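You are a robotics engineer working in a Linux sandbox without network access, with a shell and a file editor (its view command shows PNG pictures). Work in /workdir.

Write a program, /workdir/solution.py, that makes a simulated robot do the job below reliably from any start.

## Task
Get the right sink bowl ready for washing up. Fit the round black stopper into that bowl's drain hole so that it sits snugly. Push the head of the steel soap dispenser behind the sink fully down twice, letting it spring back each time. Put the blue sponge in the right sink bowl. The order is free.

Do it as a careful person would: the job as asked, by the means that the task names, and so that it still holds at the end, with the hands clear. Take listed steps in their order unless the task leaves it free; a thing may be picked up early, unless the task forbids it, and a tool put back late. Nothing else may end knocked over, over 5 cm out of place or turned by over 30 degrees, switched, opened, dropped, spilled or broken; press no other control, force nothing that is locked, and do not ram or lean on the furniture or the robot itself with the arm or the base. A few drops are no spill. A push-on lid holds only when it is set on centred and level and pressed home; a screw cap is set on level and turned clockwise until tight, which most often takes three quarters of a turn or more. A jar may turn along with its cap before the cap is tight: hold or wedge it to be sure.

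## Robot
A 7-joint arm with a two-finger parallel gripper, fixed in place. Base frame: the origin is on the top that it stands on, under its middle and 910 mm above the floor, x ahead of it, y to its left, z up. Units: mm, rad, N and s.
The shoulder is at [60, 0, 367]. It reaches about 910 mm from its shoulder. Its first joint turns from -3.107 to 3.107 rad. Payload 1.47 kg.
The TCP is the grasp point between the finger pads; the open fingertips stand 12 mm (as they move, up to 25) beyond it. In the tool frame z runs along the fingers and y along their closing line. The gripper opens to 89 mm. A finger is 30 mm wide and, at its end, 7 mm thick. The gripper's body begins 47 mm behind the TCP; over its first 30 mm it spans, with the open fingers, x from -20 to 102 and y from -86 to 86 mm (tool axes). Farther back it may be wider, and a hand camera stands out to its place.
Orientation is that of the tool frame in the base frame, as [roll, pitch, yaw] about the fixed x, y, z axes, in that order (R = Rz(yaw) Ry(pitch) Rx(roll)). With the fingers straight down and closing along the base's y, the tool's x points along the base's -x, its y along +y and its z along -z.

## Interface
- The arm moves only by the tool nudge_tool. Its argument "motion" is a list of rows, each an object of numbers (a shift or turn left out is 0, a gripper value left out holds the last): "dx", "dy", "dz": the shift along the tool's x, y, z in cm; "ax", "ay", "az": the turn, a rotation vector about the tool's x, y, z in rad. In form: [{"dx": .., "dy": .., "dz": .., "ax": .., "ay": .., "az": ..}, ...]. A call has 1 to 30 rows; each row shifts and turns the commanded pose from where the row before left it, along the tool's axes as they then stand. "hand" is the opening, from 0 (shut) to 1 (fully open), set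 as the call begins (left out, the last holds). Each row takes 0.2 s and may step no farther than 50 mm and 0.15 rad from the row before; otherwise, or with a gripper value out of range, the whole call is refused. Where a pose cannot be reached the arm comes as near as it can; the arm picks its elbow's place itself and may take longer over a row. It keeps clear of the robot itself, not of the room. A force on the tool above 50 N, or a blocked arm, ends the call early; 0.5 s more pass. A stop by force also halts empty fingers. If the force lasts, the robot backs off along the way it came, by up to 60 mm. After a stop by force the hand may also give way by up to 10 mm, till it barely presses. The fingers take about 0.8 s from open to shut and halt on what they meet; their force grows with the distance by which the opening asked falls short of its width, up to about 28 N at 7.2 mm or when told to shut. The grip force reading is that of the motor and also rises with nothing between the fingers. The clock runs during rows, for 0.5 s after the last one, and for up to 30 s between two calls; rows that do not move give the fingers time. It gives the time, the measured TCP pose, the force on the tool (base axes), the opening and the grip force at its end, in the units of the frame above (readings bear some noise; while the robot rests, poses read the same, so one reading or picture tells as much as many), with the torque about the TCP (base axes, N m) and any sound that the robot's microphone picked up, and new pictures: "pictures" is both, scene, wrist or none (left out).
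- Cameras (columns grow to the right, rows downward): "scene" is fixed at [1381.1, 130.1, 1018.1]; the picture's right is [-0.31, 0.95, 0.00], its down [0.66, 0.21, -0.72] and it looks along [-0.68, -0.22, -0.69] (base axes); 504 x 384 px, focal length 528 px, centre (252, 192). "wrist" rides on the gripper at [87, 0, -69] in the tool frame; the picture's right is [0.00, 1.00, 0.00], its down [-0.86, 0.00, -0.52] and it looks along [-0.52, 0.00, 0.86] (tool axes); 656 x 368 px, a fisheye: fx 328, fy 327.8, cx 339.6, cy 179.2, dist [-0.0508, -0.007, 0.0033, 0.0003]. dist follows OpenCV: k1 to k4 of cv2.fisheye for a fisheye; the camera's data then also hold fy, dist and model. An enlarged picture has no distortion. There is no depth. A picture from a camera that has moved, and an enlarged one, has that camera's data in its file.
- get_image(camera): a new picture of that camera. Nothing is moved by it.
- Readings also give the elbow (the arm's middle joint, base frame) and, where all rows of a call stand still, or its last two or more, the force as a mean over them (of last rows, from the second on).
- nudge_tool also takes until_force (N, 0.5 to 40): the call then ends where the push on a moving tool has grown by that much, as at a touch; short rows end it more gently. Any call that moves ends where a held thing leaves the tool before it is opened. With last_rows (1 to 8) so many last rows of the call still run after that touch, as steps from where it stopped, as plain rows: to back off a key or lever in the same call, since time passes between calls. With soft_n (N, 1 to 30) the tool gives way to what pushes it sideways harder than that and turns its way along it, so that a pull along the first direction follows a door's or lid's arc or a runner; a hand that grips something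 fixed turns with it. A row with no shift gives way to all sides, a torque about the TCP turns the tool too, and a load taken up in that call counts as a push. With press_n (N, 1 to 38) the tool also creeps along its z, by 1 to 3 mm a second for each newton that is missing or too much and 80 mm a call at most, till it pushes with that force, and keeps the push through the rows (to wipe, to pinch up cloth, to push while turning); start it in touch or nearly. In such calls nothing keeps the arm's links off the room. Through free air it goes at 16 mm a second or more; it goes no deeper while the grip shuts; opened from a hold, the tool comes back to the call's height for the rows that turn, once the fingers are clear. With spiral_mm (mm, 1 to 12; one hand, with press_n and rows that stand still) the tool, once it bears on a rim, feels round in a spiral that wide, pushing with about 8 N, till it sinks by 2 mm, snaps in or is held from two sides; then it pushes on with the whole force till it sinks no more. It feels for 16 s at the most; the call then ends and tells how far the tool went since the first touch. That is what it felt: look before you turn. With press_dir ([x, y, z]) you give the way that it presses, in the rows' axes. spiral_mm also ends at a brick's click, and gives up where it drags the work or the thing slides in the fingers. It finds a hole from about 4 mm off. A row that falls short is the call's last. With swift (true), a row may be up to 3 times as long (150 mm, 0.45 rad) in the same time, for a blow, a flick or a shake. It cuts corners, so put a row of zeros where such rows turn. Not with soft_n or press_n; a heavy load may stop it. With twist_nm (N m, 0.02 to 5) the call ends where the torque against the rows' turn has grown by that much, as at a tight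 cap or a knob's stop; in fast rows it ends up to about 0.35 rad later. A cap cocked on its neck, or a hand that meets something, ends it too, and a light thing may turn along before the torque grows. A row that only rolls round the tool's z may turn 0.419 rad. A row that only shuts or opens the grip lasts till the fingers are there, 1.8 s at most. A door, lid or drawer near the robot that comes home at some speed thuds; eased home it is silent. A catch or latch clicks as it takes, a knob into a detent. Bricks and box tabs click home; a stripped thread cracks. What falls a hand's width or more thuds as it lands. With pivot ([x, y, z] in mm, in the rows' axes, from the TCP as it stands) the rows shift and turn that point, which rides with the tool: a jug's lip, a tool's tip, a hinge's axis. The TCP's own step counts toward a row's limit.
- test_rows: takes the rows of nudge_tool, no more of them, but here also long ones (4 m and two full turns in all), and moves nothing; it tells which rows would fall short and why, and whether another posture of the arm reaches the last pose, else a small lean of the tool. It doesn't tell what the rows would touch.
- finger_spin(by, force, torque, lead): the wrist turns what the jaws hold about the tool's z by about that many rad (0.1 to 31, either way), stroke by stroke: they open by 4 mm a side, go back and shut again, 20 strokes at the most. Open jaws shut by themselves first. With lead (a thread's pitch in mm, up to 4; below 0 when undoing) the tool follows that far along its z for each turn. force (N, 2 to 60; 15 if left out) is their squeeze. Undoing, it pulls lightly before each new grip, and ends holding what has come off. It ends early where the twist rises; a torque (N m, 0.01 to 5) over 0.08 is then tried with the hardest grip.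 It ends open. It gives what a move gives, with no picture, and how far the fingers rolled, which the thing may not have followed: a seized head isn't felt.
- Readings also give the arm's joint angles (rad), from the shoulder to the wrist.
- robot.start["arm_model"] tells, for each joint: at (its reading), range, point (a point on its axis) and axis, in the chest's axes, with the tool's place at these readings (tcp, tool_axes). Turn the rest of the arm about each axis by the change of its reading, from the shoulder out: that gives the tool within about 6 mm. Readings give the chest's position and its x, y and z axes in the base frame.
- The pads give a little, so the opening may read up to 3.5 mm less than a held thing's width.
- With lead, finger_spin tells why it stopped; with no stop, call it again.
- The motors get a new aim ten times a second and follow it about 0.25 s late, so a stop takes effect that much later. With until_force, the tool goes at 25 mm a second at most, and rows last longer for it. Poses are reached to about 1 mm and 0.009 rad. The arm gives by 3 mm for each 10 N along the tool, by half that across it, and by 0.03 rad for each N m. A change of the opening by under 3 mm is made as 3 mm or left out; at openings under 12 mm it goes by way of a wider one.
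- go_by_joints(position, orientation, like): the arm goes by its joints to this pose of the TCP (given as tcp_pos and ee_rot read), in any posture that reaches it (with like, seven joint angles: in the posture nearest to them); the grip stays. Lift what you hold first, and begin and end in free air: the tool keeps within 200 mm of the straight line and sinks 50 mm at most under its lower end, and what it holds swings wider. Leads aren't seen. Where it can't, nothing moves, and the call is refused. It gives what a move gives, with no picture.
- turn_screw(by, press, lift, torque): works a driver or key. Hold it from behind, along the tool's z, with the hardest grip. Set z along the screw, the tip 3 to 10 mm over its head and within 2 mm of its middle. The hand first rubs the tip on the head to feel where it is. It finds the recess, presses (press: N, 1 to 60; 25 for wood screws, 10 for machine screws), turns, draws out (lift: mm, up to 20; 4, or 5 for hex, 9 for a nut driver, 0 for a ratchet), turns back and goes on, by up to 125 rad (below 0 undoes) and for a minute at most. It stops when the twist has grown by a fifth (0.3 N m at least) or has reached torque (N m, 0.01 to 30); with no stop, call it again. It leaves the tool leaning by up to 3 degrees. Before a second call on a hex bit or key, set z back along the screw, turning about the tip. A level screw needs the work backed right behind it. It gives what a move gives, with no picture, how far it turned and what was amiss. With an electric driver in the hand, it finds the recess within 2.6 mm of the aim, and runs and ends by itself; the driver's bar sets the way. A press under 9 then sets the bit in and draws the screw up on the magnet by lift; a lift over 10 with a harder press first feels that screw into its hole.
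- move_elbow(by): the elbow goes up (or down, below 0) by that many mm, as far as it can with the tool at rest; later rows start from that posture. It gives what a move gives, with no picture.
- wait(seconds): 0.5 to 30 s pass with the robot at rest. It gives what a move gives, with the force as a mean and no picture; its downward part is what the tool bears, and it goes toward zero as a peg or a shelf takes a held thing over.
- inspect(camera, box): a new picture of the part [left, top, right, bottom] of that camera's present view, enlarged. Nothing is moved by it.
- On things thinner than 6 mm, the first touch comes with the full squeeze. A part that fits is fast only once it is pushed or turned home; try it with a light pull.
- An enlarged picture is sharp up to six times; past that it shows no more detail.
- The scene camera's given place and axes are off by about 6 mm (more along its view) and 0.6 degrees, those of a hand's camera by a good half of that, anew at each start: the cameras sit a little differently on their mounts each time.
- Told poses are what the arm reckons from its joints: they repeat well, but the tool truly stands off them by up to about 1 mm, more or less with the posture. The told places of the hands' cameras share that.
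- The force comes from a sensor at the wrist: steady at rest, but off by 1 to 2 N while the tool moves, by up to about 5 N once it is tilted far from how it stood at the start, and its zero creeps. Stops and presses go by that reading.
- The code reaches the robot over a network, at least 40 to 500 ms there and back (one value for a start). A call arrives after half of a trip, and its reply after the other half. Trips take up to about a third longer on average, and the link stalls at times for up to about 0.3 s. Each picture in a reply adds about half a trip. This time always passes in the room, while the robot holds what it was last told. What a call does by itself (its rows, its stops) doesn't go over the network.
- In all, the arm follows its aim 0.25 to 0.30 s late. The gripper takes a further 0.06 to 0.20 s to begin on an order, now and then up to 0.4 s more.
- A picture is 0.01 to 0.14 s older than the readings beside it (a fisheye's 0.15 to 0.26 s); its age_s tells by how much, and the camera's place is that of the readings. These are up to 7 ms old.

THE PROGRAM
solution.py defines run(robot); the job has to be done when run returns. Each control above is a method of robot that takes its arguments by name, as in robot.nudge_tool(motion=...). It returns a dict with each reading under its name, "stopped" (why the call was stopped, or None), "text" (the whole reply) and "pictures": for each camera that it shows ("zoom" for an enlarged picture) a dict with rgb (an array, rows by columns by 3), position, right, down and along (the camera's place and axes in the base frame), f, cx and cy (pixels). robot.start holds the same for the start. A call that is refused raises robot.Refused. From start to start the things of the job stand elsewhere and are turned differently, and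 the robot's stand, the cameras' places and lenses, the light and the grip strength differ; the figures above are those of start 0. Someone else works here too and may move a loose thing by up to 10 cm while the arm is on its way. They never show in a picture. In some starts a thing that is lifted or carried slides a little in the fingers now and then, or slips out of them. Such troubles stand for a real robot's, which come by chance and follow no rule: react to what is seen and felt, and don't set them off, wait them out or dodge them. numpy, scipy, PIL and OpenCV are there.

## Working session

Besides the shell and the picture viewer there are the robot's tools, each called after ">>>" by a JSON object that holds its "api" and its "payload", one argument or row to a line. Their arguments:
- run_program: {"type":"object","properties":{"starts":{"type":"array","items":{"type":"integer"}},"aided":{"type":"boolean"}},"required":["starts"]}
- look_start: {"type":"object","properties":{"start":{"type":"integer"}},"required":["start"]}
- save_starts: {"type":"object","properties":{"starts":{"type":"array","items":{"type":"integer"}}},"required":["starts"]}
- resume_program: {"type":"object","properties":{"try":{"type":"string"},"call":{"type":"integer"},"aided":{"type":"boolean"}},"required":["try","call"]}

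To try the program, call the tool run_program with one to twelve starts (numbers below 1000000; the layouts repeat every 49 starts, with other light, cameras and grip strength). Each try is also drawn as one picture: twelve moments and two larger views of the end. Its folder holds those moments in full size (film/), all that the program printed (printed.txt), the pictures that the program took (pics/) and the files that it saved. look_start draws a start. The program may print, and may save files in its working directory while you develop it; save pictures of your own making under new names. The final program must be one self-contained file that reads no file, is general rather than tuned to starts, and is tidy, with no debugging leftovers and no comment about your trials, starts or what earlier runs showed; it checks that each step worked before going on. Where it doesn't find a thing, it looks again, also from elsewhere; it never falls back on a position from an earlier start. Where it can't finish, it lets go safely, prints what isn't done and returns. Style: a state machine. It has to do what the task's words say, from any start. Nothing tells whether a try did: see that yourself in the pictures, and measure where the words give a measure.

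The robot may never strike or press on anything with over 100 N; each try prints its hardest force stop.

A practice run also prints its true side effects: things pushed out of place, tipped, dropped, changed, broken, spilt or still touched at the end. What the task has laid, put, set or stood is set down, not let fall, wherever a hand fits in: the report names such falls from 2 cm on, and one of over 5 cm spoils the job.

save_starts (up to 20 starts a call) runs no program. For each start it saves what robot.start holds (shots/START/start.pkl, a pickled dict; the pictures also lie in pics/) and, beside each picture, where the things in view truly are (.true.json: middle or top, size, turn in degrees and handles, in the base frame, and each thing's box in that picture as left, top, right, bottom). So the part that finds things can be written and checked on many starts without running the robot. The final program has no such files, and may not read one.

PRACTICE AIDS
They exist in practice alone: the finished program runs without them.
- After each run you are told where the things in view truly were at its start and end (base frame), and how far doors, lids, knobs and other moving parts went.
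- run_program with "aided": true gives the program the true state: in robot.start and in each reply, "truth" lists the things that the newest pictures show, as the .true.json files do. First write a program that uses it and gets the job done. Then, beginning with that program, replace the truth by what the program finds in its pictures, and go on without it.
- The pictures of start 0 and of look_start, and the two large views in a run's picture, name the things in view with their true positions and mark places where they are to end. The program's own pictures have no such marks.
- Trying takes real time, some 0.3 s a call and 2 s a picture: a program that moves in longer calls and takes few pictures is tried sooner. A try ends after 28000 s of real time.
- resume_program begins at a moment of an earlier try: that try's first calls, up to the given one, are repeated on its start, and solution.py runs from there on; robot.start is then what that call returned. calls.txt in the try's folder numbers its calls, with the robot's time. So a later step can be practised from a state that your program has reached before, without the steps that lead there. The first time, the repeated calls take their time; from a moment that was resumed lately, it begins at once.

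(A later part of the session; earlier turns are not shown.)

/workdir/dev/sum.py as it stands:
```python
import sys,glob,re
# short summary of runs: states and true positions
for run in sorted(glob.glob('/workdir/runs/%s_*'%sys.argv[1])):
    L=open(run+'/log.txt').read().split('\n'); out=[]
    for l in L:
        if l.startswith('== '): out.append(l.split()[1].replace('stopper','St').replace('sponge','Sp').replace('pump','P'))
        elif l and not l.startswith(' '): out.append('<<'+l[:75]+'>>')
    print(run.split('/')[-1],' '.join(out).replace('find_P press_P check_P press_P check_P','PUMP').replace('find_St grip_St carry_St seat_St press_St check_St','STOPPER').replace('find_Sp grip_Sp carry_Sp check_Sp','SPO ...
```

>>> {"api": "run_program", "payload": {
  "starts": [105,107,113,100,101,102,103,104,106,108,109,110],
  "aided": true
}}

```text
start 105: the program ran to its end; ended at 243 s after 126 calls; force stops 0; side effects: none; picture: runs/022_start105/film.png
truly, at the start (base frame, mm): sink stopper middle [858.0, 77.0, 9.0], turned -158.0 degrees; disposer mouth top [671.0, -202.0, -238.0], turned -180.0 degrees; soap pump middle [685.0, -420.0, 81.0], slid to -0.0 (shut 0.0, open 14.0); scrub sponge middle [781.0, -392.0, 10.0]; right sink bowl top [677.0, -175.0, -224.0], turned -180.0 degrees; lid middle [265.0, -535.0, 202.0], turned -168.0 degrees; washing-up liquid middle [265.0, -535.0, 104.0], turned -168.0 degrees; disposer button middle [325.0, -380.0, 13.0], slid to -0.0 (shut 0.0, open 6.0); dirty mug middle [215.0, -200.0, 48.0], turned 35.0 degrees; dirty mug middle [90.0, -195.0, 48.0], turned 140.0 degrees
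truly, at the end (base frame, mm): sink stopper middle [670.0, -203.0, -228.0], turned -106.0 degrees; disposer mouth top [671.0, -202.0, -238.0], turned -180.0 degrees; soap pump middle [685.0, -420.0, 81.0], slid to -0.0 (shut 0.0, open 14.0); scrub sponge middle [724.0, -109.0, -214.0]; right sink bowl top [677.0, -175.0, -224.0], turned -180.0 degrees; round trivet middle [377.0, -188.0, 3.0], turned -180.0 degrees; tap spout middle [873.0, -332.0, 315.0], turned to 0.0 degrees (shut -50.0, open 50.0); soap dish middle [543.0, -412.0, 10.0], turned -180.0 degrees; soap pump collar middle [669.0, -426.0, 49.0], turned to 0.2 degrees (shut 0.0, open 70.0); dirty mug middle [215.0, -200.0, 48.0], turned 35.0 degrees; disposer button middle [325.0, -380.0, 13.0], slid to -0.0 (shut 0.0, open 6.0)
truly, parts that move: soap pump slides from 0 (shut) to 14 (open) mm: -0 at the start, -0 to 14 on the way, -0 at the end; disposer button slides from 0 (shut) to 6 (open) mm: -0 at the start, -0 to -0 on the way, -0 at the end; tap spout turns from -50 (shut) to 50 (open) degrees: 0 at the start, 0 to 0 on the way, 0 at the end; tap lever turns from 0 (shut) to 30 (open) degrees: 0 at the start, 0 to 0 on the way, 0 at the end; soap pump collar turns from 0 (shut) to 70 (open) degrees: 0 at the start, 0 to 0.2 on the way, 0.2 at the end; tap heat knob turns from 0 (shut) to 60 (open) degrees: 0 at the start, 0 to 0 on the way, 0 at the end; disposer plate turns from 0 (shut) to 360 (open) degrees: 0 at the start, 0 to 0 on the way, 0 at the end; right sink cupboard door turns from 0 (shut) to 100 (open) degrees: 0 at the start, 0 to 0 on the way, 0 at the end
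Done: the stopper is seated, the pump pressed twice, the sponge in the bowl.

start 107: the program ran to its end; ended at 220 s after 127 calls; force stops 0; side effects: none; picture: runs/022_start107/film.png
truly, at the start (base frame, mm): sink stopper middle [546.0, 55.0, 9.0], turned 45.0 degrees; disposer mouth top [621.0, -202.0, -238.0], turned -180.0 degrees; soap pump middle [635.0, -420.0, 81.0], slid to -0.0 (shut 0.0, open 14.0); scrub sponge middle [731.0, -392.0, 10.0]; right sink bowl top [627.0, -175.0, -224.0], turned -180.0 degrees; round trivet middle [327.0, -188.0, 3.0], turned -180.0 degrees
truly, at the end (base frame, mm): sink stopper middle [621.0, -202.0, -228.0], turned 47.0 degrees; disposer mouth top [621.0, -202.0, -238.0], turned -180.0 degrees; soap pump middle [635.0, -420.0, 81.0], slid to -0.0 (shut 0.0, open 14.0); scrub sponge middle [606.0, -101.0, -214.0]; right sink bowl top [627.0, -175.0, -224.0], turned -180.0 degrees; round trivet middle [327.0, -188.0, 3.0], turned -180.0 degrees; tap spout middle [823.0, -332.0, 315.0], turned to 0.0 degrees (shut -50.0, open 50.0); soap dish middle [493.0, -412.0, 10.0], turned -180.0 degrees; soap pump collar middle [619.0, -426.0, 49.0], turned to 0.1 degrees (shut 0.0, open 70.0); dirty mug middle [165.0, -200.0, 48.0], turned 35.0 degrees; disposer button middle [275.0, -380.0, 13.0], slid to -0.0 (shut 0.0, open 6.0)
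truly, parts that move: soap pump slides from 0 (shut) to 14 (open) mm: -0 at the start, -0 to 14 on the way, -0 at the end; tap spout turns from -50 (shut) to 50 (open) degrees: 0 at the start, 0 to 0 on the way, 0 at the end; tap lever turns from 0 (shut) to 30 (open) degrees: 0 at the start, 0 to 0 on the way, 0 at the end; soap pump collar turns from 0 (shut) to 70 (open) degrees: 0 at the start, 0 to 0.1 on the way, 0.1 at the end; tap heat knob turns from 0 (shut) to 60 (open) degrees: 0 at the start, 0 to 0 on the way, 0 at the end; disposer button slides from 0 (shut) to 6 (open) mm: -0 at the start, -0 to -0 on the way, -0 at the end; disposer plate turns from 0 (shut) to 360 (open) degrees: 0 at the start, 0 to 0 on the way, 0 at the end
carry_stopper: a move was cut short (stopped in row 24: the held thing left the tool; the commanded pose is no
Done: the stopper is seated, the pump pressed twice, the sponge in the bowl.

start 113: the program ran to its end; ended at 205 s after 119 calls; force stops 0; side effects: none; picture: runs/022_start113/film.png
truly, at the start (base frame, mm): sink stopper middle [764.0, 77.0, 9.0], turned -158.0 degrees; disposer mouth top [621.0, -202.0, -238.0], turned 180.0 degrees; soap pump middle [635.0, -421.0, 81.0], slid to -0.0 (shut 0.0, open 14.0); scrub sponge middle [731.0, -392.0, 10.0]; right sink bowl top [627.0, -176.0, -224.0], turned 180.0 degrees
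truly, at the end (base frame, mm): sink stopper middle [621.0, -203.0, -228.0], turned -158.0 degrees; disposer mouth top [621.0, -202.0, -238.0], turned 180.0 degrees; soap pump middle [635.0, -421.0, 81.0], slid to -0.0 (shut 0.0, open 14.0); scrub sponge middle [685.0, -114.0, -214.0]; right sink bowl top [627.0, -176.0, -224.0], turned 180.0 degrees; round trivet middle [326.0, -188.0, 3.0], turned 180.0 degrees; tap spout middle [823.0, -332.0, 315.0], turned to 0.0 degrees (shut -50.0, open 50.0); soap dish middle [492.0, -412.0, 10.0], turned 180.0 degrees; soap pump collar middle [619.0, -426.0, 49.0], turned to 0.0 degrees (shut 0.0, open 70.0); dirty mug middle [165.0, -200.0, 48.0], turned 35.0 degrees; disposer button middle [275.0, -380.0, 13.0], slid to -0.0 (shut 0.0, open 6.0)
truly, parts that move: soap pump slides from 0 (shut) to 14 (open) mm: -0 at the start, -0 to 14 on the way, -0 at the end; tap spout turns from -50 (shut) to 50 (open) degrees: 0 at the start, 0 to 0 on the way, 0 at the end; tap lever turns from 0 (shut) to 30 (open) degrees: 0 at the start, 0 to 0 on the way, 0 at the end; soap pump collar turns from 0 (shut) to 70 (open) degrees: 0 at the start, 0 to 0.1 on the way, 0 at the end; tap heat knob turns from 0 (shut) to 60 (open) degrees: 0 at the start, 0 to 0 on the way, 0 at the end; disposer button slides from 0 (shut) to 6 (open) mm: -0 at the start, -0 to -0 on the way, -0 at the end; disposer plate turns from 0 (shut) to 360 (open) degrees: 0 at the start, 0 to 0 on the way, 0 at the end
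Done: the stopper is seated, the pump pressed twice, the sponge in the bowl.

start 100: the program ran to its end; ended at 206 s after 107 calls; force stops 0; side effects: none; picture: runs/022_start100/film.png
truly, at the start (base frame, mm): sink stopper middle [740.0, 70.0, 9.0], turned -86.0 degrees; disposer mouth top [571.0, -202.0, -238.0], turned -180.0 degrees; soap pump middle [585.0, -420.0, 81.0], slid to -0.0 (shut 0.0, open 14.0); scrub sponge middle [681.0, -392.0, 10.0]; right sink bowl top [577.0, -175.0, -224.0], turned -180.0 degrees; lid middle [165.0, -535.0, 202.0], turned -168.0 degrees; dirty mug middle [115.0, -200.0, 48.0], turned 35.0 degrees; disposer button middle [225.0, -380.0, 13.0], slid to -0.0 (shut 0.0, open 6.0); round trivet middle [277.0, -188.0, 3.0], turned -180.0 degrees; washing-up liquid middle [165.0, -535.0, 104.0], turned -168.0 degrees
truly, at the end (base frame, mm): sink stopper middle [571.0, -202.0, -228.0], turned -85.0 degrees; disposer mouth top [571.0, -202.0, -238.0], turned -180.0 degrees; soap pump middle [585.0, -420.0, 81.0], slid to -0.0 (shut 0.0, open 14.0); scrub sponge middle [636.0, -113.0, -214.0]; right sink bowl top [577.0, -175.0, -224.0], turned -180.0 degrees; round trivet middle [277.0, -188.0, 3.0], turned -180.0 degrees; tap spout middle [773.0, -332.0, 315.0], turned to 0.0 degrees (shut -50.0, open 50.0); soap dish middle [443.0, -412.0, 10.0], turned -180.0 degrees; soap pump collar middle [569.0, -426.0, 49.0], turned to 0.2 degrees (shut 0.0, open 70.0); dirty mug middle [115.0, -200.0, 48.0], turned 35.0 degrees; disposer button middle [225.0, -380.0, 13.0], slid to -0.0 (shut 0.0, open 6.0)
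truly, parts that move: soap pump slides from 0 (shut) to 14 (open) mm: -0 at the start, -0 to 14 on the way, -0 at the end; disposer button slides from 0 (shut) to 6 (open) mm: -0 at the start, -0 to -0 on the way, -0 at the end; tap spout turns from -50 (shut) to 50 (open) degrees: 0 at the start, 0 to 0 on the way, 0 at the end; tap lever turns from 0 (shut) to 30 (open) degrees: 0 at the start, 0 to 0 on the way, 0 at the end; soap pump collar turns from 0 (shut) to 70 (open) degrees: 0 at the start, 0 to 0.3 on the way, 0.2 at the end; tap heat knob turns from 0 (shut) to 60 (open) degrees: 0 at the start, 0 to 0 on the way, 0 at the end; disposer plate turns from 0 (shut) to 360 (open) degrees: 0 at the start, 0 to 0 on the way, 0 at the end; right sink cupboard door turns from 0 (shut) to 100 (open) degrees: 0 at the start, 0 to 0 on the way, 0 at the end
Done: the stopper is seated, the pump pressed twice, the sponge in the bowl.

start 101: the program ran to its end; ended at 218 s after 133 calls; force stops 1, the hardest at 50 N; side effects: none; picture: runs/022_start101/film.png
truly, at the start (base frame, mm): sink stopper middle [811.0, 80.0, 9.0], turned 82.0 degrees; disposer mouth top [571.0, -202.0, -238.0], turned -180.0 degrees; soap pump middle [585.0, -420.0, 81.0], slid to -0.0 (shut 0.0, open 14.0); scrub sponge middle [681.0, -392.0, 10.0]; right sink bowl top [577.0, -175.0, -224.0], turned -180.0 degrees; lid middle [165.0, -535.0, 202.0], turned -168.0 degrees; washing-up liquid middle [165.0, -535.0, 104.0], turned -168.0 degrees; disposer button middle [225.0, -380.0, 13.0], slid to -0.0 (shut 0.0, open 6.0); dirty mug middle [115.0, -200.0, 48.0], turned 35.0 degrees; soap dish middle [443.0, -412.0, 10.0], turned -180.0 degrees
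truly, at the end (base frame, mm): sink stopper middle [570.0, -201.0, -228.0], turned 86.0 degrees; disposer mouth top [571.0, -202.0, -238.0], turned -180.0 degrees; soap pump middle [585.0, -420.0, 81.0], slid to -0.0 (shut 0.0, open 14.0); scrub sponge middle [636.0, -110.0, -214.0]; right sink bowl top [577.0, -175.0, -224.0], turned -180.0 degrees; round trivet middle [277.0, -188.0, 3.0], turned -180.0 degrees; tap spout middle [773.0, -332.0, 315.0], turned to 0.0 degrees (shut -50.0, open 50.0); soap dish middle [443.0, -412.0, 10.0], turned -180.0 degrees; soap pump collar middle [569.0, -426.0, 49.0], turned to 0.1 degrees (shut 0.0, open 70.0); dirty mug middle [115.0, -200.0, 48.0], turned 35.0 degrees; disposer button middle [225.0, -380.0, 13.0], slid to -0.0 (shut 0.0, open 6.0)
truly, parts that move: soap pump slides from 0 (shut) to 14 (open) mm: -0 at the start, -0 to 14 on the way, -0 at the end; disposer button slides from 0 (shut) to 6 (open) mm: -0 at the start, -0 to -0 on the way, -0 at the end; tap spout turns from -50 (shut) to 50 (open) degrees: 0 at the start, 0 to 0 on the way, 0 at the end; tap lever turns from 0 (shut) to 30 (open) degrees: 0 at the start, 0 to 0 on the way, 0 at the end; soap pump collar turns from 0 (shut) to 70 (open) degrees: 0 at the start, 0 to 0.1 on the way, 0.1 at the end; tap heat knob turns from 0 (shut) to 60 (open) degrees: 0 at the start, 0 to 0 on the way, 0 at the end; disposer plate turns from 0 (shut) to 360 (open) degrees: 0 at the start, 0 to 0 on the way, 0 at the end; right sink cupboard door turns from 0 (shut) to 100 (open) degrees: 0 at the start, 0 to 0 on the way, 0 at the end
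Done: the stopper is seated, the pump pressed twice, the sponge in the bowl.

start 102: the program ran to its end; ended at 261 s after 148 calls; force stops 0; side effects: stopper was dropped, not set down; picture: runs/022_start102/film.png
truly, at the start (base frame, mm): sink stopper middle [562.0, 58.0, 9.0], turned -154.0 degrees; disposer mouth top [571.0, -202.0, -238.0], turned -180.0 degrees; soap pump middle [585.0, -420.0, 81.0], slid to -0.0 (shut 0.0, open 14.0); scrub sponge middle [681.0, -392.0, 10.0]; right sink bowl top [577.0, -175.0, -224.0], turned -180.0 degrees
truly, at the end (base frame, mm): sink stopper middle [571.0, -201.0, -228.0], turned 61.0 degrees; disposer mouth top [571.0, -202.0, -238.0], turned -180.0 degrees; soap pump middle [585.0, -420.0, 81.0], slid to -0.0 (shut 0.0, open 14.0); scrub sponge middle [637.0, -110.0, -214.0]; right sink bowl top [577.0, -175.0, -224.0], turned -180.0 degrees; round trivet middle [277.0, -188.0, 3.0], turned -180.0 degrees; tap spout middle [773.0, -332.0, 315.0], turned to 0.0 degrees (shut -50.0, open 50.0); soap dish middle [443.0, -412.0, 10.0], turned -180.0 degrees; soap pump collar middle [569.0, -426.0, 49.0], turned to 0.0 degrees (shut 0.0, open 70.0); dirty mug middle [115.0, -200.0, 48.0], turned 35.0 degrees; disposer button middle [225.0, -380.0, 13.0], slid to -0.0 (shut 0.0, open 6.0)
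truly, parts that move: soap pump slides from 0 (shut) to 14 (open) mm: -0 at the start, -0 to 14 on the way, -0 at the end; tap spout turns from -50 (shut) to 50 (open) degrees: 0 at the start, 0 to 0 on the way, 0 at the end; soap pump collar turns from 0 (shut) to 70 (open) degrees: 0 at the start, 0 to 0 on the way, 0 at the end; tap heat knob turns from 0 (shut) to 60 (open) degrees: 0 at the start, 0 to 0 on the way, 0 at the end; disposer button slides from 0 (shut) to 6 (open) mm: -0 at the start, -0 to -0 on the way, -0 at the end; disposer plate turns from 0 (shut) to 360 (open) degrees: 0 at the start, 0 to 0 on the way, 0 at the end; right sink cupboard door turns from 0 (shut) to 100 (open) degrees: 0 at the start, 0 to 0 on the way, 0 at the end; tap lever turns from 0 (shut) to 30 (open) degrees: 0 at the start, 0 to 0 on the way, 0 at the end
carry_stopper: a move was cut short (stopped in row 6: the held thing left the tool; the commanded pose is now
Done: the stopper is seated, the pump pressed twice, the sponge in the bowl.

start 103: the program ran to its end; ended at 209 s after 106 calls; force stops 0; side effects: none; picture: runs/022_start103/film.png
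truly, at the start (base frame, mm): sink stopper middle [578.0, 68.0, 9.0], turned -38.0 degrees; disposer mouth top [571.0, -202.0, -238.0], turned -180.0 degrees; soap pump middle [585.0, -420.0, 81.0], slid to -0.0 (shut 0.0, open 14.0); scrub sponge middle [681.0, -392.0, 10.0]; right sink bowl top [577.0, -175.0, -224.0], turned -180.0 degrees
truly, at the end (base frame, mm): sink stopper middle [570.0, -202.0, -228.0], turned -39.0 degrees; disposer mouth top [571.0, -202.0, -238.0], turned -180.0 degrees; soap pump middle [585.0, -420.0, 81.0], slid to -0.0 (shut 0.0, open 14.0); scrub sponge middle [636.0, -110.0, -214.0]; right sink bowl top [577.0, -175.0, -224.0], turned -180.0 degrees; round trivet middle [277.0, -188.0, 3.0], turned -180.0 degrees; tap spout middle [773.0, -332.0, 315.0], turned to 0.0 degrees (shut -50.0, open 50.0); soap dish middle [443.0, -412.0, 10.0], turned -180.0 degrees; soap pump collar middle [569.0, -426.0, 49.0], turned to 0.0 degrees (shut 0.0, open 70.0); dirty mug middle [115.0, -200.0, 48.0], turned 35.0 degrees; disposer button middle [225.0, -380.0, 13.0], slid to -0.0 (shut 0.0, open 6.0)
truly, parts that move: soap pump slides from 0 (shut) to 14 (open) mm: -0 at the start, -0 to 14 on the way, -0 at the end; tap spout turns from -50 (shut) to 50 (open) degrees: 0 at the start, 0 to 0 on the way, 0 at the end; tap lever turns from 0 (shut) to 30 (open) degrees: 0 at the start, 0 to 0 on the way, 0 at the end; soap pump collar turns from 0 (shut) to 70 (open) degrees: 0 at the start, 0 to 0.1 on the way, 0 at the end; tap heat knob turns from 0 (shut) to 60 (open) degrees: 0 at the start, 0 to 0 on the way, 0 at the end; disposer button slides from 0 (shut) to 6 (open) mm: -0 at the start, -0 to -0 on the way, -0 at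 the end; disposer plate turns from 0 (shut) to 360 (open) degrees: 0 at the start, 0 to 0 on the way, 0 at the end; right sink cupboard door turns from 0 (shut) to 100 (open) degrees: 0 at the start, 0 to 0 on the way, 0 at the end
Done: the stopper is seated, the pump pressed twice, the sponge in the bowl.

start 104: the program ran to its end; ended at 162 s after 104 calls; force stops 0; side effects: none; picture: runs/022_start104/film.png
truly, at the start (base frame, mm): sink stopper middle [563.0, 54.0, 9.0], turned -63.0 degrees; disposer mouth top [521.0, -202.0, -238.0], turned 180.0 degrees; soap pump middle [535.0, -421.0, 81.0], slid to -0.0 (shut 0.0, open 14.0); scrub sponge middle [631.0, -392.0, 10.0]; right sink bowl top [527.0, -176.0, -224.0], turned 180.0 degrees; lid middle [115.0, -535.0, 202.0], turned -168.0 degrees; washing-up liquid middle [115.0, -535.0, 104.0], turned -168.0 degrees; disposer button middle [175.0, -380.0, 13.0], slid to -0.0 (shut 0.0, open 6.0); soap dish middle [392.0, -412.0, 10.0], turned 180.0 degrees
truly, at the end (base frame, mm): sink stopper middle [522.0, -200.0, -228.0], turned -64.0 degrees; disposer mouth top [521.0, -202.0, -238.0], turned 180.0 degrees; soap pump middle [535.0, -421.0, 81.0], slid to -0.0 (shut 0.0, open 14.0); scrub sponge middle [587.0, -112.0, -214.0]; right sink bowl top [527.0, -176.0, -224.0], turned 180.0 degrees; round trivet middle [226.0, -188.0, 3.0], turned 180.0 degrees; tap spout middle [723.0, -332.0, 315.0], turned to 0.0 degrees (shut -50.0, open 50.0); soap dish middle [392.0, -412.0, 10.0], turned 180.0 degrees; soap pump collar middle [519.0, -426.0, 49.0], turned to 0.0 degrees (shut 0.0, open 70.0); dirty mug middle [65.0, -200.0, 48.0], turned 35.0 degrees; disposer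 button middle [175.0, -380.0, 13.0], slid to -0.0 (shut 0.0, open 6.0)
truly, parts that move: soap pump slides from 0 (shut) to 14 (open) mm: -0 at the start, -0 to 14 on the way, -0 at the end; disposer button slides from 0 (shut) to 6 (open) mm: -0 at the start, -0 to -0 on the way, -0 at the end; tap spout turns from -50 (shut) to 50 (open) degrees: 0 at the start, 0 to 0 on the way, 0 at the end; tap lever turns from 0 (shut) to 30 (open) degrees: 0 at the start, 0 to 0 on the way, 0 at the end; soap pump collar turns from 0 (shut) to 70 (open) degrees: 0 at the start, 0 to 0 on the way, 0 at the end; tap heat knob turns from 0 (shut) to 60 (open) degrees: 0 at the start, 0 to 0 on the way, 0 at the end; disposer plate turns from 0 (shut) to 360 (open) degrees: 0 at the start, 0 to 0 on the way, 0 at the end
Done: the stopper is seated, the pump pressed twice, the sponge in the bowl.

start 106: the program ran to its end; ended at 186 s after 108 calls; force stops 0; side effects: none; picture: runs/022_start106/film.png
truly, at the start (base frame, mm): sink stopper middle [328.0, 68.0, 9.0], turned -99.0 degrees; disposer mouth top [571.0, -202.0, -238.0], turned 180.0 degrees; soap pump middle [585.0, -421.0, 81.0], slid to -0.0 (shut 0.0, open 14.0); scrub sponge middle [681.0, -392.0, 10.0]; right sink bowl top [577.0, -176.0, -224.0], turned 180.0 degrees
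truly, at the end (base frame, mm): sink stopper middle [571.0, -203.0, -228.0], turned -99.0 degrees; disposer mouth top [571.0, -202.0, -238.0], turned 180.0 degrees; soap pump middle [585.0, -421.0, 81.0], slid to -0.0 (shut 0.0, open 14.0); scrub sponge middle [636.0, -113.0, -214.0]; right sink bowl top [577.0, -176.0, -224.0], turned 180.0 degrees; round trivet middle [276.0, -188.0, 3.0], turned 180.0 degrees; tap spout middle [773.0, -332.0, 315.0], turned to 0.0 degrees (shut -50.0, open 50.0); soap dish middle [442.0, -412.0, 10.0], turned 180.0 degrees; soap pump collar middle [569.0, -426.0, 49.0], turned to 0.0 degrees (shut 0.0, open 70.0); dirty mug middle [115.0, -200.0, 48.0], turned 35.0 degrees; disposer button middle [225.0, -380.0, 13.0], slid to -0.0 (shut 0.0, open 6.0)
truly, parts that move: soap pump slides from 0 (shut) to 14 (open) mm: -0 at the start, -0 to 14 on the way, -0 at the end; tap spout turns from -50 (shut) to 50 (open) degrees: 0 at the start, 0 to 0 on the way, 0 at the end; soap pump collar turns from 0 (shut) to 70 (open) degrees: 0 at the start, 0 to 0 on the way, 0 at the end; tap lever turns from 0 (shut) to 30 (open) degrees: 0 at the start, 0 to 0 on the way, 0 at the end; tap heat knob turns from 0 (shut) to 60 (open) degrees: 0 at the start, 0 to 0 on the way, 0 at the end; disposer button slides from 0 (shut) to 6 (open) mm: -0 at the start, -0 to -0 on the way, -0 at the end; disposer plate turns from 0 (shut) to 360 (open) degrees: 0 at the start, 0 to 0 on the way, 0 at the end; dishwasher program dial turns from 0 (shut) to 240 (open) degrees: 0 at the start, 0 to 0 on the way, 0 at the end
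Done: the stopper is seated, the pump pressed twice, the sponge in the bowl.

start 108: the program ran to its end; ended at 182 s after 107 calls; force stops 0; side effects: none; picture: runs/022_start108/film.png
truly, at the start (base frame, mm): sink stopper middle [588.0, 78.0, 9.0], turned 76.0 degrees; disposer mouth top [571.0, -202.0, -238.0], turned 180.0 degrees; soap pump middle [585.0, -421.0, 81.0], slid to -0.0 (shut 0.0, open 14.0); scrub sponge middle [681.0, -392.0, 10.0]; right sink bowl top [577.0, -176.0, -224.0], turned 180.0 degrees; lid middle [165.0, -535.0, 202.0], turned -168.0 degrees; dirty mug middle [115.0, -200.0, 48.0], turned 35.0 degrees; disposer button middle [225.0, -380.0, 13.0], slid to -0.0 (shut 0.0, open 6.0); round trivet middle [276.0, -188.0, 3.0], turned 180.0 degrees
truly, at the end (base frame, mm): sink stopper middle [570.0, -202.0, -228.0], turned 78.0 degrees; disposer mouth top [571.0, -202.0, -238.0], turned 180.0 degrees; soap pump middle [585.0, -421.0, 81.0], slid to -0.0 (shut 0.0, open 14.0); scrub sponge middle [635.0, -112.0, -214.0]; right sink bowl top [577.0, -176.0, -224.0], turned 180.0 degrees; round trivet middle [276.0, -188.0, 3.0], turned 180.0 degrees; tap spout middle [773.0, -332.0, 315.0], turned to 0.0 degrees (shut -50.0, open 50.0); soap dish middle [442.0, -412.0, 10.0], turned 180.0 degrees; soap pump collar middle [569.0, -426.0, 49.0], turned to 0.2 degrees (shut 0.0, open 70.0); dirty mug middle [115.0, -200.0, 48.0], turned 35.0 degrees; disposer button middle [225.0, -380.0, 13.0], slid to -0.0 (shut 0.0, open 6.0)
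truly, parts that move: soap pump slides from 0 (shut) to 14 (open) mm: -0 at the start, -0 to 14 on the way, -0 at the end; disposer button slides from 0 (shut) to 6 (open) mm: -0 at the start, -0 to -0 on the way, -0 at the end; tap spout turns from -50 (shut) to 50 (open) degrees: 0 at the start, 0 to 0 on the way, 0 at the end; tap lever turns from 0 (shut) to 30 (open) degrees: 0 at the start, 0 to 0 on the way, 0 at the end; soap pump collar turns from 0 (shut) to 70 (open) degrees: 0 at the start, 0 to 0.2 on the way, 0.2 at the end; tap heat knob turns from 0 (shut) to 60 (open) degrees: 0 at the start, 0 to 0 on the way, 0 at the end; disposer plate turns from 0 (shut) to 360 (open) degrees: 0 at the start, 0 to 0 on the way, 0 at the end; right sink cupboard door turns from 0 (shut) to 100 (open) degrees: 0 at the start, 0 to 0 on the way, 0 at the end
Done: the stopper is seated, the pump pressed twice, the sponge in the bowl.

start 109: the program ran to its end; ended at 190 s after 111 calls; force stops 0; side effects: none; picture: runs/022_start109/film.png
truly, at the start (base frame, mm): sink stopper middle [599.0, 74.0, 9.0], turned 158.0 degrees; disposer mouth top [521.0, -202.0, -238.0], turned -180.0 degrees; soap pump middle [535.0, -420.0, 81.0], slid to -0.0 (shut 0.0, open 14.0); scrub sponge middle [631.0, -392.0, 10.0]; right sink bowl top [527.0, -175.0, -224.0], turned -180.0 degrees; tap spout middle [723.0, -332.0, 315.0], turned to 0.0 degrees (shut -50.0, open 50.0); soap pump collar middle [519.0, -426.0, 49.0], turned to 0.0 degrees (shut 0.0, open 70.0); soap dish middle [393.0, -412.0, 10.0], turned -180.0 degrees; round trivet middle [227.0, -188.0, 3.0], turned -180.0 degrees; tap lever middle [723.0, -366.0, 122.0], turned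 to 0.0 degrees (shut 0.0, open 30.0); disposer button middle [175.0, -380.0, 13.0], slid to -0.0 (shut 0.0, open 6.0); lid middle [115.0, -535.0, 202.0], turned -168.0 degrees
truly, at the end (base frame, mm): sink stopper middle [522.0, -200.0, -228.0], turned 158.0 degrees; disposer mouth top [521.0, -202.0, -238.0], turned -180.0 degrees; soap pump middle [535.0, -420.0, 81.0], slid to -0.0 (shut 0.0, open 14.0); scrub sponge middle [586.0, -115.0, -214.0]; right sink bowl top [527.0, -175.0, -224.0], turned -180.0 degrees; round trivet middle [227.0, -188.0, 3.0], turned -180.0 degrees; tap spout middle [723.0, -332.0, 315.0], turned to 0.0 degrees (shut -50.0, open 50.0); soap dish middle [393.0, -412.0, 10.0], turned -180.0 degrees; soap pump collar middle [519.0, -426.0, 49.0], turned to 0.1 degrees (shut 0.0, open 70.0); dirty mug middle [65.0, -200.0, 48.0], turned 35.0 degrees; disposer button middle [175.0, -380.0, 13.0], slid to -0.0 (shut 0.0, open 6.0)
truly, parts that move: soap pump slides from 0 (shut) to 14 (open) mm: -0 at the start, -0 to 14 on the way, -0 at the end; tap spout turns from -50 (shut) to 50 (open) degrees: 0 at the start, 0 to 0 on the way, 0 at the end; soap pump collar turns from 0 (shut) to 70 (open) degrees: 0 at the start, 0 to 0.1 on the way, 0.1 at the end; tap lever turns from 0 (shut) to 30 (open) degrees: 0 at the start, 0 to 0 on the way, 0 at the end; disposer button slides from 0 (shut) to 6 (open) mm: -0 at the start, -0 to -0 on the way, -0 at the end; tap heat knob turns from 0 (shut) to 60 (open) degrees: 0 at the start, 0 to 0 on the way, 0 at the end; disposer plate turns from 0 (shut) to 360 (open) degrees: 0 at the start, 0 to 0 on the way, 0 at the end; right sink cupboard door turns from 0 (shut) to 100 (open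) degrees: 0 at the start, 0 to 0 on the way, 0 at the end
Done: the stopper is seated, the pump pressed twice, the sponge in the bowl.

start 110: the program ran to its end; ended at 266 s after 135 calls; force stops 0; side effects: none; picture: runs/022_start110/film.png
truly, at the start (base frame, mm): sink stopper middle [304.0, 28.0, 9.0], turned -8.0 degrees; disposer mouth top [571.0, -202.0, -238.0], turned -180.0 degrees; soap pump middle [585.0, -420.0, 81.0], slid to -0.0 (shut 0.0, open 14.0); scrub sponge middle [681.0, -392.0, 10.0]; right sink bowl top [577.0, -175.0, -224.0], turned -180.0 degrees; round trivet middle [277.0, -188.0, 3.0], turned -180.0 degrees
truly, at the end (base frame, mm): sink stopper middle [570.0, -201.0, -228.0], turned -10.0 degrees; disposer mouth top [571.0, -202.0, -238.0], turned -180.0 degrees; soap pump middle [585.0, -420.0, 81.0], slid to -0.0 (shut 0.0, open 14.0); scrub sponge middle [636.0, -112.0, -214.0]; right sink bowl top [577.0, -175.0, -224.0], turned -180.0 degrees; round trivet middle [277.0, -188.0, 3.0], turned -180.0 degrees; tap spout middle [773.0, -332.0, 315.0], turned to 0.0 degrees (shut -50.0, open 50.0); soap dish middle [443.0, -412.0, 10.0], turned -180.0 degrees; soap pump collar middle [569.0, -426.0, 49.0], turned to 0.0 degrees (shut 0.0, open 70.0); dirty mug middle [115.0, -200.0, 48.0], turned 35.0 degrees; disposer button middle [225.0, -380.0, 13.0], slid to -0.0 (shut 0.0, open 6.0)
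truly, parts that move: soap pump slides from 0 (shut) to 14 (open) mm: -0 at the start, -0 to 14 on the way, -0 at the end; tap spout turns from -50 (shut) to 50 (open) degrees: 0 at the start, 0 to 0 on the way, 0 at the end; soap pump collar turns from 0 (shut) to 70 (open) degrees: 0 at the start, 0 to 0 on the way, 0 at the end; tap lever turns from 0 (shut) to 30 (open) degrees: 0 at the start, 0 to 0 on the way, 0 at the end; tap heat knob turns from 0 (shut) to 60 (open) degrees: 0 at the start, 0 to 0 on the way, 0 at the end; disposer button slides from 0 (shut) to 6 (open) mm: -0 at the start, -0 to -0 on the way, -0 at the end; disposer plate turns from 0 (shut) to 360 (open) degrees: 0 at the start, 0 to 0 on the way, 0 at the end; right sink cupboard door turns from 0 (shut) to 100 (open) degrees: 0 at the start, 0 to 0 on the way, 0 at the end
grip_stopper: the stopper is not between the fingers
Done: the stopper is seated, the pump pressed twice, the sponge in the bowl.
```

```bash
cd /workdir && python3 dev/sum.py 022; cut -c1-190 runs/022_start102/log.txt | grep -v "measure_rim" | sed -n 1,75p; echo; cut -c1-190 runs/022_start107/log.txt | grep -v "measure_rim" | sed -n 1,50p; grep -l LEANT runs/022*/log.txt
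```

```text
022_start100 find_drain STOPPER PUMP SPONGE check_St withdraw DONE
022_start101 find_drain find_St grip_St drag_St find_St grip_St drag_St STOPPER PUMP SPONGE check_St withdraw DONE
022_start102 find_drain find_St grip_St carry_St <<carry_stopper: a move was cut short (stopped in row 6: the held thing left >> recover find_St turn_St STOPPER PUMP SPONGE check_St withdraw DONE
022_start103 find_drain STOPPER PUMP SPONGE check_St withdraw DONE
022_start104 find_drain STOPPER PUMP SPONGE check_St withdraw DONE
022_start105 find_drain find_St grip_St drag_St STOPPER PUMP SPONGE check_St withdraw DONE
022_start106 find_drain STOPPER PUMP SPONGE check_St withdraw DONE
022_start107 find_drain find_St grip_St carry_St <<carry_stopper: a move was cut short (stopped in row 24: the held thing left>> recover STOPPER PUMP SPONGE check_St withdraw DONE
022_start108 find_drain STOPPER PUMP SPONGE check_St withdraw DONE
022_start109 find_drain STOPPER PUMP SPONGE check_St withdraw DONE
022_start110 find_drain find_St grip_St <<grip_stopper: the stopper is not between the fingers>> recover find_St grip_St drag_St STOPPER PUMP SPONGE check_St withdraw DONE
022_start113 find_drain find_St grip_St drag_St STOPPER PUMP SPONGE check_St withdraw DONE
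     TRUE stopper [562.0,58.0,9.0] -154.0 0
     TRUE  sponge [681.0,-392.0,10.0] [[649,-445,13],[713,-444,13],[713,-338,13],[649,-338,18]]
== find_drain t=17 #3
       #18 [570.4, -183.8, -85.7] F [0.0, 0.0, -0.3] gap 88.8 0.1 hand=1.00 
     calibrate #20 [[ 570.4 -200.2 -223.4] [-0.3  5.1  0.5] [ 0.95  0.32 -0.44]]
== find_stopper t=34 #20
     spot_stoppers #22 [[560.4  57.8  15.5] [ 554.4 -177.2 -208.5]]
     fin_direction #26 3.09
     measure_stopper #26 Fit([561.5  59.6  16. ] [0. 0. 1.] [-0.42  0.91  0.  ] 0.89)
== grip_stopper t=44 #26
       #31 [561.4, 59.6, 28.1] F [0.1, -0.3, -0.2] gap 8.9 0.0 until_force=3.50 stopped in row 16: the force on the tool chang
     TRUE stopper [562.0,58.0,8.0] -154.0 0
       #32 [561.4, 59.5, 28.0] F [0.0, -0.4, -0.2] gap 2.6 24.3 hand=0.00 
     TRUE stopper [561.0,58.0,9.0] -155.0 0
     TRUE stopper [561.0,58.0,28.0] -155.0 0
== carry_stopper t=57 #33
       #34 [561.9, -51.1, 47.8] F [-0.2, -0.1, -0.3] gap 0.0 22.8 stopped in row 6: the held thing left the tool
     TRUE stopper [636.0,-303.0,-165.0] -68.0 104
carry_stopper: a move was cut short (stopped in row 6: the held thing left the tool; the commanded pose is now the measured one)
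== recover t=59 #34
     TRUE stopper [646.0,-234.0,-216.0] -144.0 180
       #36 [561.9, -51.1, 47.8] F [0.0, -0.2, -0.3] gap 9.9 0.0 hand=0.10 
     TRUE stopper [645.0,-234.0,-216.0] -144.0 180
== find_stopper t=64 #37
       #38 [573.4, -76.2, 46.7] F [0.0, 0.0, -0.2] gap 88.8 0.0 hand=1.00 
     spot_stoppers #39 [[ 464.4  -85.2 -208.5]]
     spot_overturned #40 None
     spot_stoppers #42 [[ 566.4 -171.2 -208.5]]
     spot_overturned #44 [ 646.1 -233.5 -221.9]
     spot_overturned #47 [ 644.5 -232.4 -221.9]
== turn_stopper t=76 #47
     plan_stopper_turn #47 [Pose([ 644.6 -232.8 -196.6] yaw 1.88 lean [-0.59 -0.19]) Pose([ 562.8 -278.8 -181. ] yaw -1.68 lean [-0.99  0.11])]
       #52 [644.5, -232.5, -196.8] F [-0.6, -0.2, 0.6] gap 74.2 28.2 hand=0.71 
     TRUE stopper [646.0,-234.0,-216.0] -144.0 180
     TRUE stopper [586.0,-170.0,-131.0] 117.0 144
     TRUE stopper [563.0,-282.0,-150.0] -5.0 96
     TRUE stopper [561.0,-299.0,-154.0] -8.0 87
       #56 [562.8, -278.9, -179.8] F [-0.2, -0.4, 1.1] gap 74.2 27.9 until_force=3.00 stopped in row 15: the force on the tool chang
     TRUE stopper [561.0,-300.0,-178.0] -8.0 87
       #57 [562.9, -278.9, -179.8] F [0.0, -0.4, 1.0] gap 88.8 0.0 hand=1.00 
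     TRUE stopper [555.0,-268.0,-216.0] 63.0 0
== find_stopper t=111 #58
     spot_stoppers #60 [[ 552.4 -267.2 -208.5] [ 546.4 -207.2 -208.5]]
     fin_direction #64 2.79
     measure_stopper #64 Fit([ 554.  -266.  -208.8] [0. 0. 1.] [-0.87  0.48  0.  ] 0.92)
== grip_stopper t=120 #64
       #65 [553.6, -265.3, -150.2] F [0.3, 0.1, -0.6] gap 7.9 0.1 hand=0.10 
       #69 [554.6, -265.8, -196.2] F [0.0, 0.1, -0.4] gap 7.9 0.1 until_force=3.50 stopped in row 16: the force on the tool chang
     TRUE stopper [554.0,-267.0,-216.0] 63.0 0
       #70 [553.9, -265.2, -196.3] F [0.2, 0.2, -0.6] gap 2.6 25.0 hand=0.00 
     TRUE stopper [555.0,-266.0,-216.0] 61.0 0
     TRUE stopper [554.0,-267.0,-195.0] 61.0 0
== carry_stopper t=132 #71
     TRUE stopper [570.0,-201.0,-206.0] 61.0 0
== seat_stopper t=133 #72
     TRUE stopper [571.0,-201.0,-210.0] 61.0 0
       #74 [570.5, -199.7, -209.0] F [-0.2, 0.1, 0.3] gap 2.6 25.3 until_force=5.00 stopped in row 16: the force on the tool chang
     TRUE stopper [571.0,-201.0,-228.0] 61.0 0
== press_stopper t=138 #74
       #75 [571.0, -200.2, -208.9] F [-0.1, 0.2, 0.4] gap 2.6 25.0 until_force=16.00 stopped in row 11: the force on the tool chang
     TRUE stopper [572.0,-202.0,-228.0] 61.0 0
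     TRUE stopper [570.0,-201.0,-228.0] 61.0 0
     TRUE stopper [571.0,-201.0,-228.0] 61.0 0
       #78 [569.5, -199.4, -208.7] F [0.1, 0.1, -0.3] gap 7.9 0.1 hand=0.10 
== check_stopper t=146 #79
       #80 [552.5, -193.1, -102.0] F [0.0, 0.0, -0.5] gap 88.8 0.1 hand=1.00 
     fin_direction #82 3.48
     measure_stopper #82 Fit([ 569.9 -199.  -221.7] [0. 0. 1.] [-0.87  0.48  0.01] 0.93)
== find_pump t=148 #82
     measure_pump #88 [ 569.4 -424.2   96. ]
== press_pump t=159 #88
       #89 [569.2, -423.4, 149.4] F [0.2, 0.2, -0.4] gap 0.0 22.6 hand=0.00 
       #90 [569.2, -423.7, 128.9] F [0.2, 0.2, -0.5] gap 0.0 22.3 
       #92 [569.3, -423.8, 118.9] F [0.1, 0.0, -0.4] gap 0.0 22.7 
       #93 [570.3, -424.4, 114.2] F [-1.7, 1.9, 6.9] gap 0.0 22.1 

     TRUE stopper [546.0,55.0,9.0] 45.0 0
     TRUE  sponge [731.0,-392.0,10.0] [[699,-445,13],[763,-444,13],[763,-338,13],[699,-338,18]]
== find_drain t=17 #3
       #18 [622.9, -191.8, -85.7] F [0.0, 0.1, 0.5] gap 88.9 0.0 hand=1.00 
     calibrate #20 [[ 621.6 -202.1 -223.2] [-1.5 -2.6  3.8] [3.1 0.1 1.1]]
== find_stopper t=33 #20
     spot_stoppers #22 [[545.6  53.9  15.5] [ 617.6 -173.1 -208.5]]
     fin_direction #26 3.61
     measure_stopper #26 Fit([546.7  54.6  15.8] [0. 0. 1.] [-0.71  0.71  0.01] 0.83)
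== grip_stopper t=42 #26
       #31 [547.6, 55.3, 28.9] F [-0.1, -0.1, 0.2] gap 8.3 0.1 until_force=3.50 stopped in row 15: the force on the tool chang
       #32 [547.6, 55.2, 28.8] F [0.0, 0.0, 0.3] gap 2.9 24.5 hand=0.00 
     TRUE stopper [547.0,56.0,9.0] 45.0 0
     TRUE stopper [547.0,55.0,28.0] 45.0 0
== carry_stopper t=54 #33
       #34 [622.2, -203.4, -183.1] F [0.0, -0.3, 0.7] gap 0.0 21.4 stopped in row 24: the held thing left the too
     TRUE stopper [620.0,-203.0,-228.0] 44.0 0
carry_stopper: a move was cut short (stopped in row 24: the held thing left the tool; the commanded pose is now the measured one)
== recover t=59 #34
       #36 [622.2, -203.4, -183.1] F [-0.1, -0.4, 0.3] gap 9.9 0.1 hand=0.10 
== find_stopper t=64 #37
     spot_stoppers #39 [[ 623.6 -207.1 -208.5]]
     fin_direction #43 3.09
     measure_stopper #43 Fit([ 620.3 -203.7 -221.2] [0. 0. 1.] [-0.69  0.72  0.01] 0.90)
== grip_stopper t=68 #43
       #44 [619.6, -203.9, -163.1] F [-0.1, -0.1, 0.0] gap 9.1 0.0 hand=0.10 
       #48 [620.6, -203.4, -208.0] F [-0.1, -0.3, 0.6] gap 9.1 0.0 until_force=3.50 stopped in row 15: the force on the tool chang
     TRUE stopper [621.0,-203.0,-229.0] 45.0 0
       #49 [620.8, -203.2, -208.1] F [0.0, -0.1, 0.3] gap 2.9 25.2 hand=0.00 
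     TRUE stopper [621.0,-204.0,-228.0] 44.0 0
     TRUE stopper [620.0,-204.0,-208.0] 44.0 0
== carry_stopper t=79 #50
     TRUE stopper [622.0,-203.0,-206.0] 44.0 0
== seat_stopper t=80 #51
     TRUE stopper [622.0,-202.0,-210.0] 44.0 0
       #53 [622.0, -201.9, -202.2] F [-0.3, -0.1, 1.0] gap 2.9 25.3 until_force=5.00 stopped in row 11: the force on the tool chang
     TRUE stopper [622.0,-202.0,-228.0] 44.0 0
       #54 [618.0, -203.8, -204.4] F [2.5, -1.1, 7.2] gap 2.9 24.7 press_n=10.00 spiral_mm=7.00 
     TRUE stopper [618.0,-204.0,-228.0] 47.0 0
== press_stopper t=101 #54
       #55 [618.0, -203.5, -204.4] F [-0.3, 0.3, 1.4] gap 2.9 25.0 until_force=16.00 stopped in row 8: the force on the tool change
     TRUE stopper [621.0,-202.0,-228.0] 47.0 0
       #57 [621.2, -202.3, -204.5] F [-0.2, -0.1, 0.2] gap 8.1 0.0 hand=0.10 
== check_stopper t=108 #58
       #59 [603.3, -195.7, -101.9] F [-0.2, -0.3, 0.0] gap 88.9 0.1 hand=1.00 
     fin_direction #61 3.19
     measure_stopper #61 Fit([ 621.4 -202.8 -221.5] [0. 0. 1.] [-0.74  0.67  0.01] 0.90)
== find_pump t=109 #61
     measure_pump #67 [ 619.1 -425.6   96. ]
== press_pump t=120 #67
```

View /workdir/runs/022_start102/film.png

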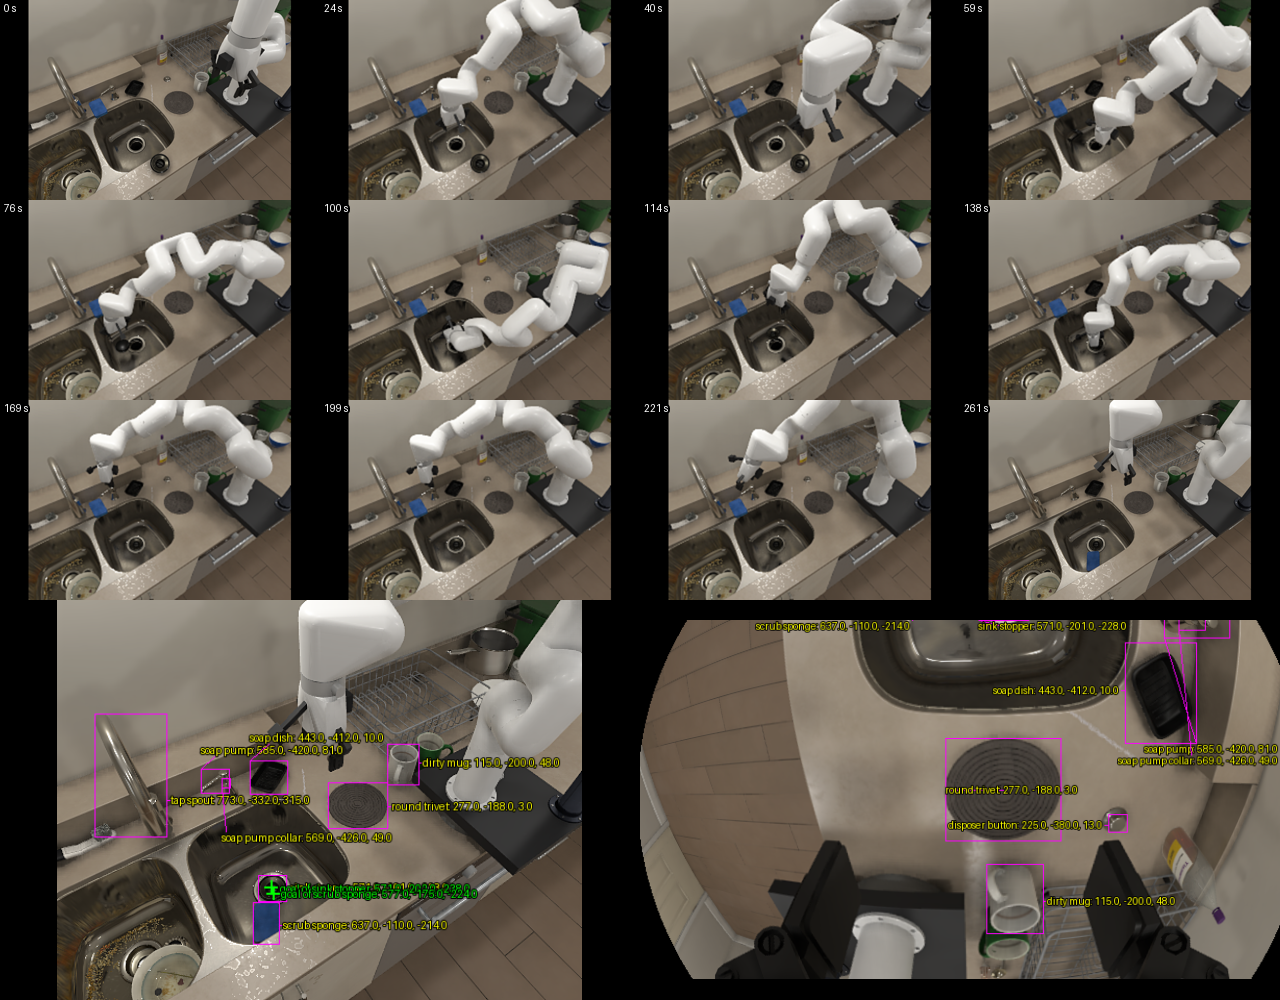

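```bash
cd /workdir && grep -h -B3 -A6 "held thing left\|not between" runs/01[2-5]*/log.txt | grep -v "measure_\|spot_\|fin_dir" | cut -c1-150 | head -90; cat > solution.py <<'E'
def run(robot):
    robot.wait(seconds=1.0)
E
```

```text
     TRUE stopper [672.0,67.0,9.0] 101.0 0
       #30 [605.9, 79.4, 25.3] F [0.4, -0.3, 0.4] gap 8.0 0.1 until_force=3.50 stopped in row 16: the force on the tool chang
       #31 [605.8, 79.3, 25.3] F [0.3, -0.3, 0.3] gap 0.0 17.2 hand=0.00 
grip_stopper: the stopper is not between the fingers
== recover t=50 #31
       #33 [605.8, 79.4, 25.4] F [0.6, -0.1, 0.5] gap 9.9 0.1 hand=0.10 
== find_stopper t=56 #34
       #38 [652.2, 63.9, 131.3] F [0.1, -0.3, 0.2] gap 88.9 0.1 hand=1.00 
--
     TRUE stopper [701.0,65.0,9.0] -154.0 0
     TRUE stopper [700.0,66.0,29.0] -154.0 0
== carry_stopper t=99 #47
       #48 [697.4, -34.9, 49.3] F [-0.3, 0.4, -0.1] gap 0.0 23.0 stopped in row 6: the held thing left the tool
     TRUE stopper [700.0,18.0,9.0] -155.0 0
carry_stopper: a move was cut short (stopped in row 6: the held thing left the tool; the commanded pose is now the measured one)
== recover t=101 #48
       #50 [697.6, -35.1, 49.5] F [-0.3, 0.2, 0.0] gap 9.9 0.0 hand=0.10 
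== find_stopper t=107 #51
       #52 [710.0, -60.1, 46.3] F [-0.1, 0.2, -0.1] gap 88.3 0.0 hand=1.00 
--
     TRUE  sponge [785.0,-395.0,16.0] [[752,-445,21],[818,-448,19],[817,-352,13],[752,-343,9]]
== carry_sponge t=253 #127
     plan_sponge_rest #127 [Pose([ 716.7 -103.2 -195.9] yaw -0.60 lean [-0.17 -0.25]) [ 733. -129. -204.]]
       #128 [731.5, -229.9, 58.2] F [0.2, 0.5, -0.1] gap 47.6 0.1 stopped in row 8: the held thing left the tool
     TRUE  sponge [761.0,-120.0,-213.0] [[716,-163,-212],[820,-140,-218],[806,-77,-215],[702,-100,-212]]
carry_sponge: a move was cut short (stopped in row 8: the held thing left the tool; the commanded pose is now the measured one)
== recover t=257 #128
       #130 [731.3, -230.2, 58.3] F [-0.1, 0.5, -0.1] gap 82.3 0.1 hand=0.92 
== find_sponge t=263 #131
       #134 [735.6, -124.2, -1.7] F [-0.2, 0.3, 0.0] gap 88.3 0.1 hand=1.00 
--
     TRUE  sponge [728.0,-128.0,-209.0] [[739,-189,-219],[788,-145,-207],[717,-68,-208],[668,-112,-208]]
       #144 [712.8, -112.0, -173.7] F [-0.2, 0.4, 0.1] gap 48.8 1.0 until_force=10.00 stopped in row 3: the arm was blocked; the com
     TRUE  sponge [731.0,-128.0,-209.0] [[742,-189,-218],[791,-145,-207],[720,-68,-207],[671,-112,-208]]
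carry_sponge: the sponge is not between the fingers
== recover t=289 #144
       #146 [712.7, -111.9, -173.7] F [-0.1, 0.3, 0.2] gap 82.1 0.0 hand=0.92 
     TRUE  sponge [728.0,-127.0,-214.0] [[736,-188,-212],[786,-148,-212],[719,-66,-212],[669,-106,-212]]
== find_sponge t=295 #147
       #150 [734.6, -133.8, -0.3] F [-0.2, 0.5, -0.3] gap 88.8 0.1 hand=1.00 
--
     TRUE stopper [306.0,28.0,9.0] -8.0 0
     TRUE stopper [305.0,28.0,29.0] -8.0 0
== carry_stopper t=48 #32
       #33 [386.3, -23.9, 49.7] F [0.0, -0.4, 0.2] gap 0.0 20.4 stopped in row 5: the held thing left the tool
     TRUE stopper [331.0,14.0,9.0] -8.0 0
carry_stopper: a move was cut short (stopped in row 5: the held thing left the tool; the commanded pose is now the measured one)
== recover t=50 #33
       #35 [386.8, -23.7, 49.6] F [-0.1, -0.2, 0.2] gap 10.1 0.0 hand=0.10 
== find_stopper t=55 #36
--
     TRUE stopper [336.0,64.0,8.0] -5.0 0
       #75 [338.9, 64.3, 30.0] F [0.1, 0.0, 0.0] gap 2.8 22.1 hand=0.00 
     TRUE stopper [337.0,64.0,9.0] -5.0 0
       #76 [338.8, 64.3, 50.1] F [0.0, -0.2, -0.3] gap 0.0 18.5 stopped in row 4: the held thing left the tool
grip_stopper: a move was cut short (stopped in row 4: the held thing left the tool; the commanded pose is now the measured one)
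== recover t=115 #76
       #78 [338.9, 64.3, 50.0] F [0.0, -0.2, -0.2] gap 10.1 0.1 hand=0.10 
== find_stopper t=120 #79
--
     TRUE stopper [400.0,59.0,8.0] 61.0 0
       #42 [400.3, 60.2, 29.0] F [-0.3, 0.2, -0.3] gap 2.9 25.0 hand=0.00 
     TRUE stopper [401.0,60.0,9.0] 61.0 0
       #43 [399.9, 60.3, 49.2] F [-0.3, 0.3, -0.4] gap 0.0 22.7 stopped in row 4: the held thing left the tool
     TRUE stopper [400.0,61.0,9.0] 61.0 0
grip_stopper: a move was cut short (stopped in row 4: the held thing left the tool; the commanded pose is now the measured one)
== recover t=53 #43
       #45 [400.0, 60.2, 49.0] F [-0.2, 0.1, -0.3] gap 10.1 0.0 hand=0.10 
== find_stopper t=58 #46
--
     TRUE stopper [644.0,69.0,8.0] 2.0 0
       #32 [644.0, 71.4, 28.9] F [-0.2, 0.2, -0.1] gap 2.7 25.0 hand=0.00 
     TRUE stopper [644.0,69.0,9.0] 2.0 0
       #33 [644.2, 71.6, 49.9] F [0.1, 0.0, -0.1] gap 0.0 21.4 stopped in row 4: the held thing left the tool
     TRUE stopper [644.0,69.0,9.0] 1.0 0
grip_stopper: a move was cut short (stopped in row 4: the held thing left the tool; the commanded pose is now the measured one)
== recover t=55 #33
       #35 [644.2, 71.5, 49.8] F [0.0, 0.0, -0.2] gap 10.1 0.0 hand=0.10 
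== find_stopper t=60 #36
```

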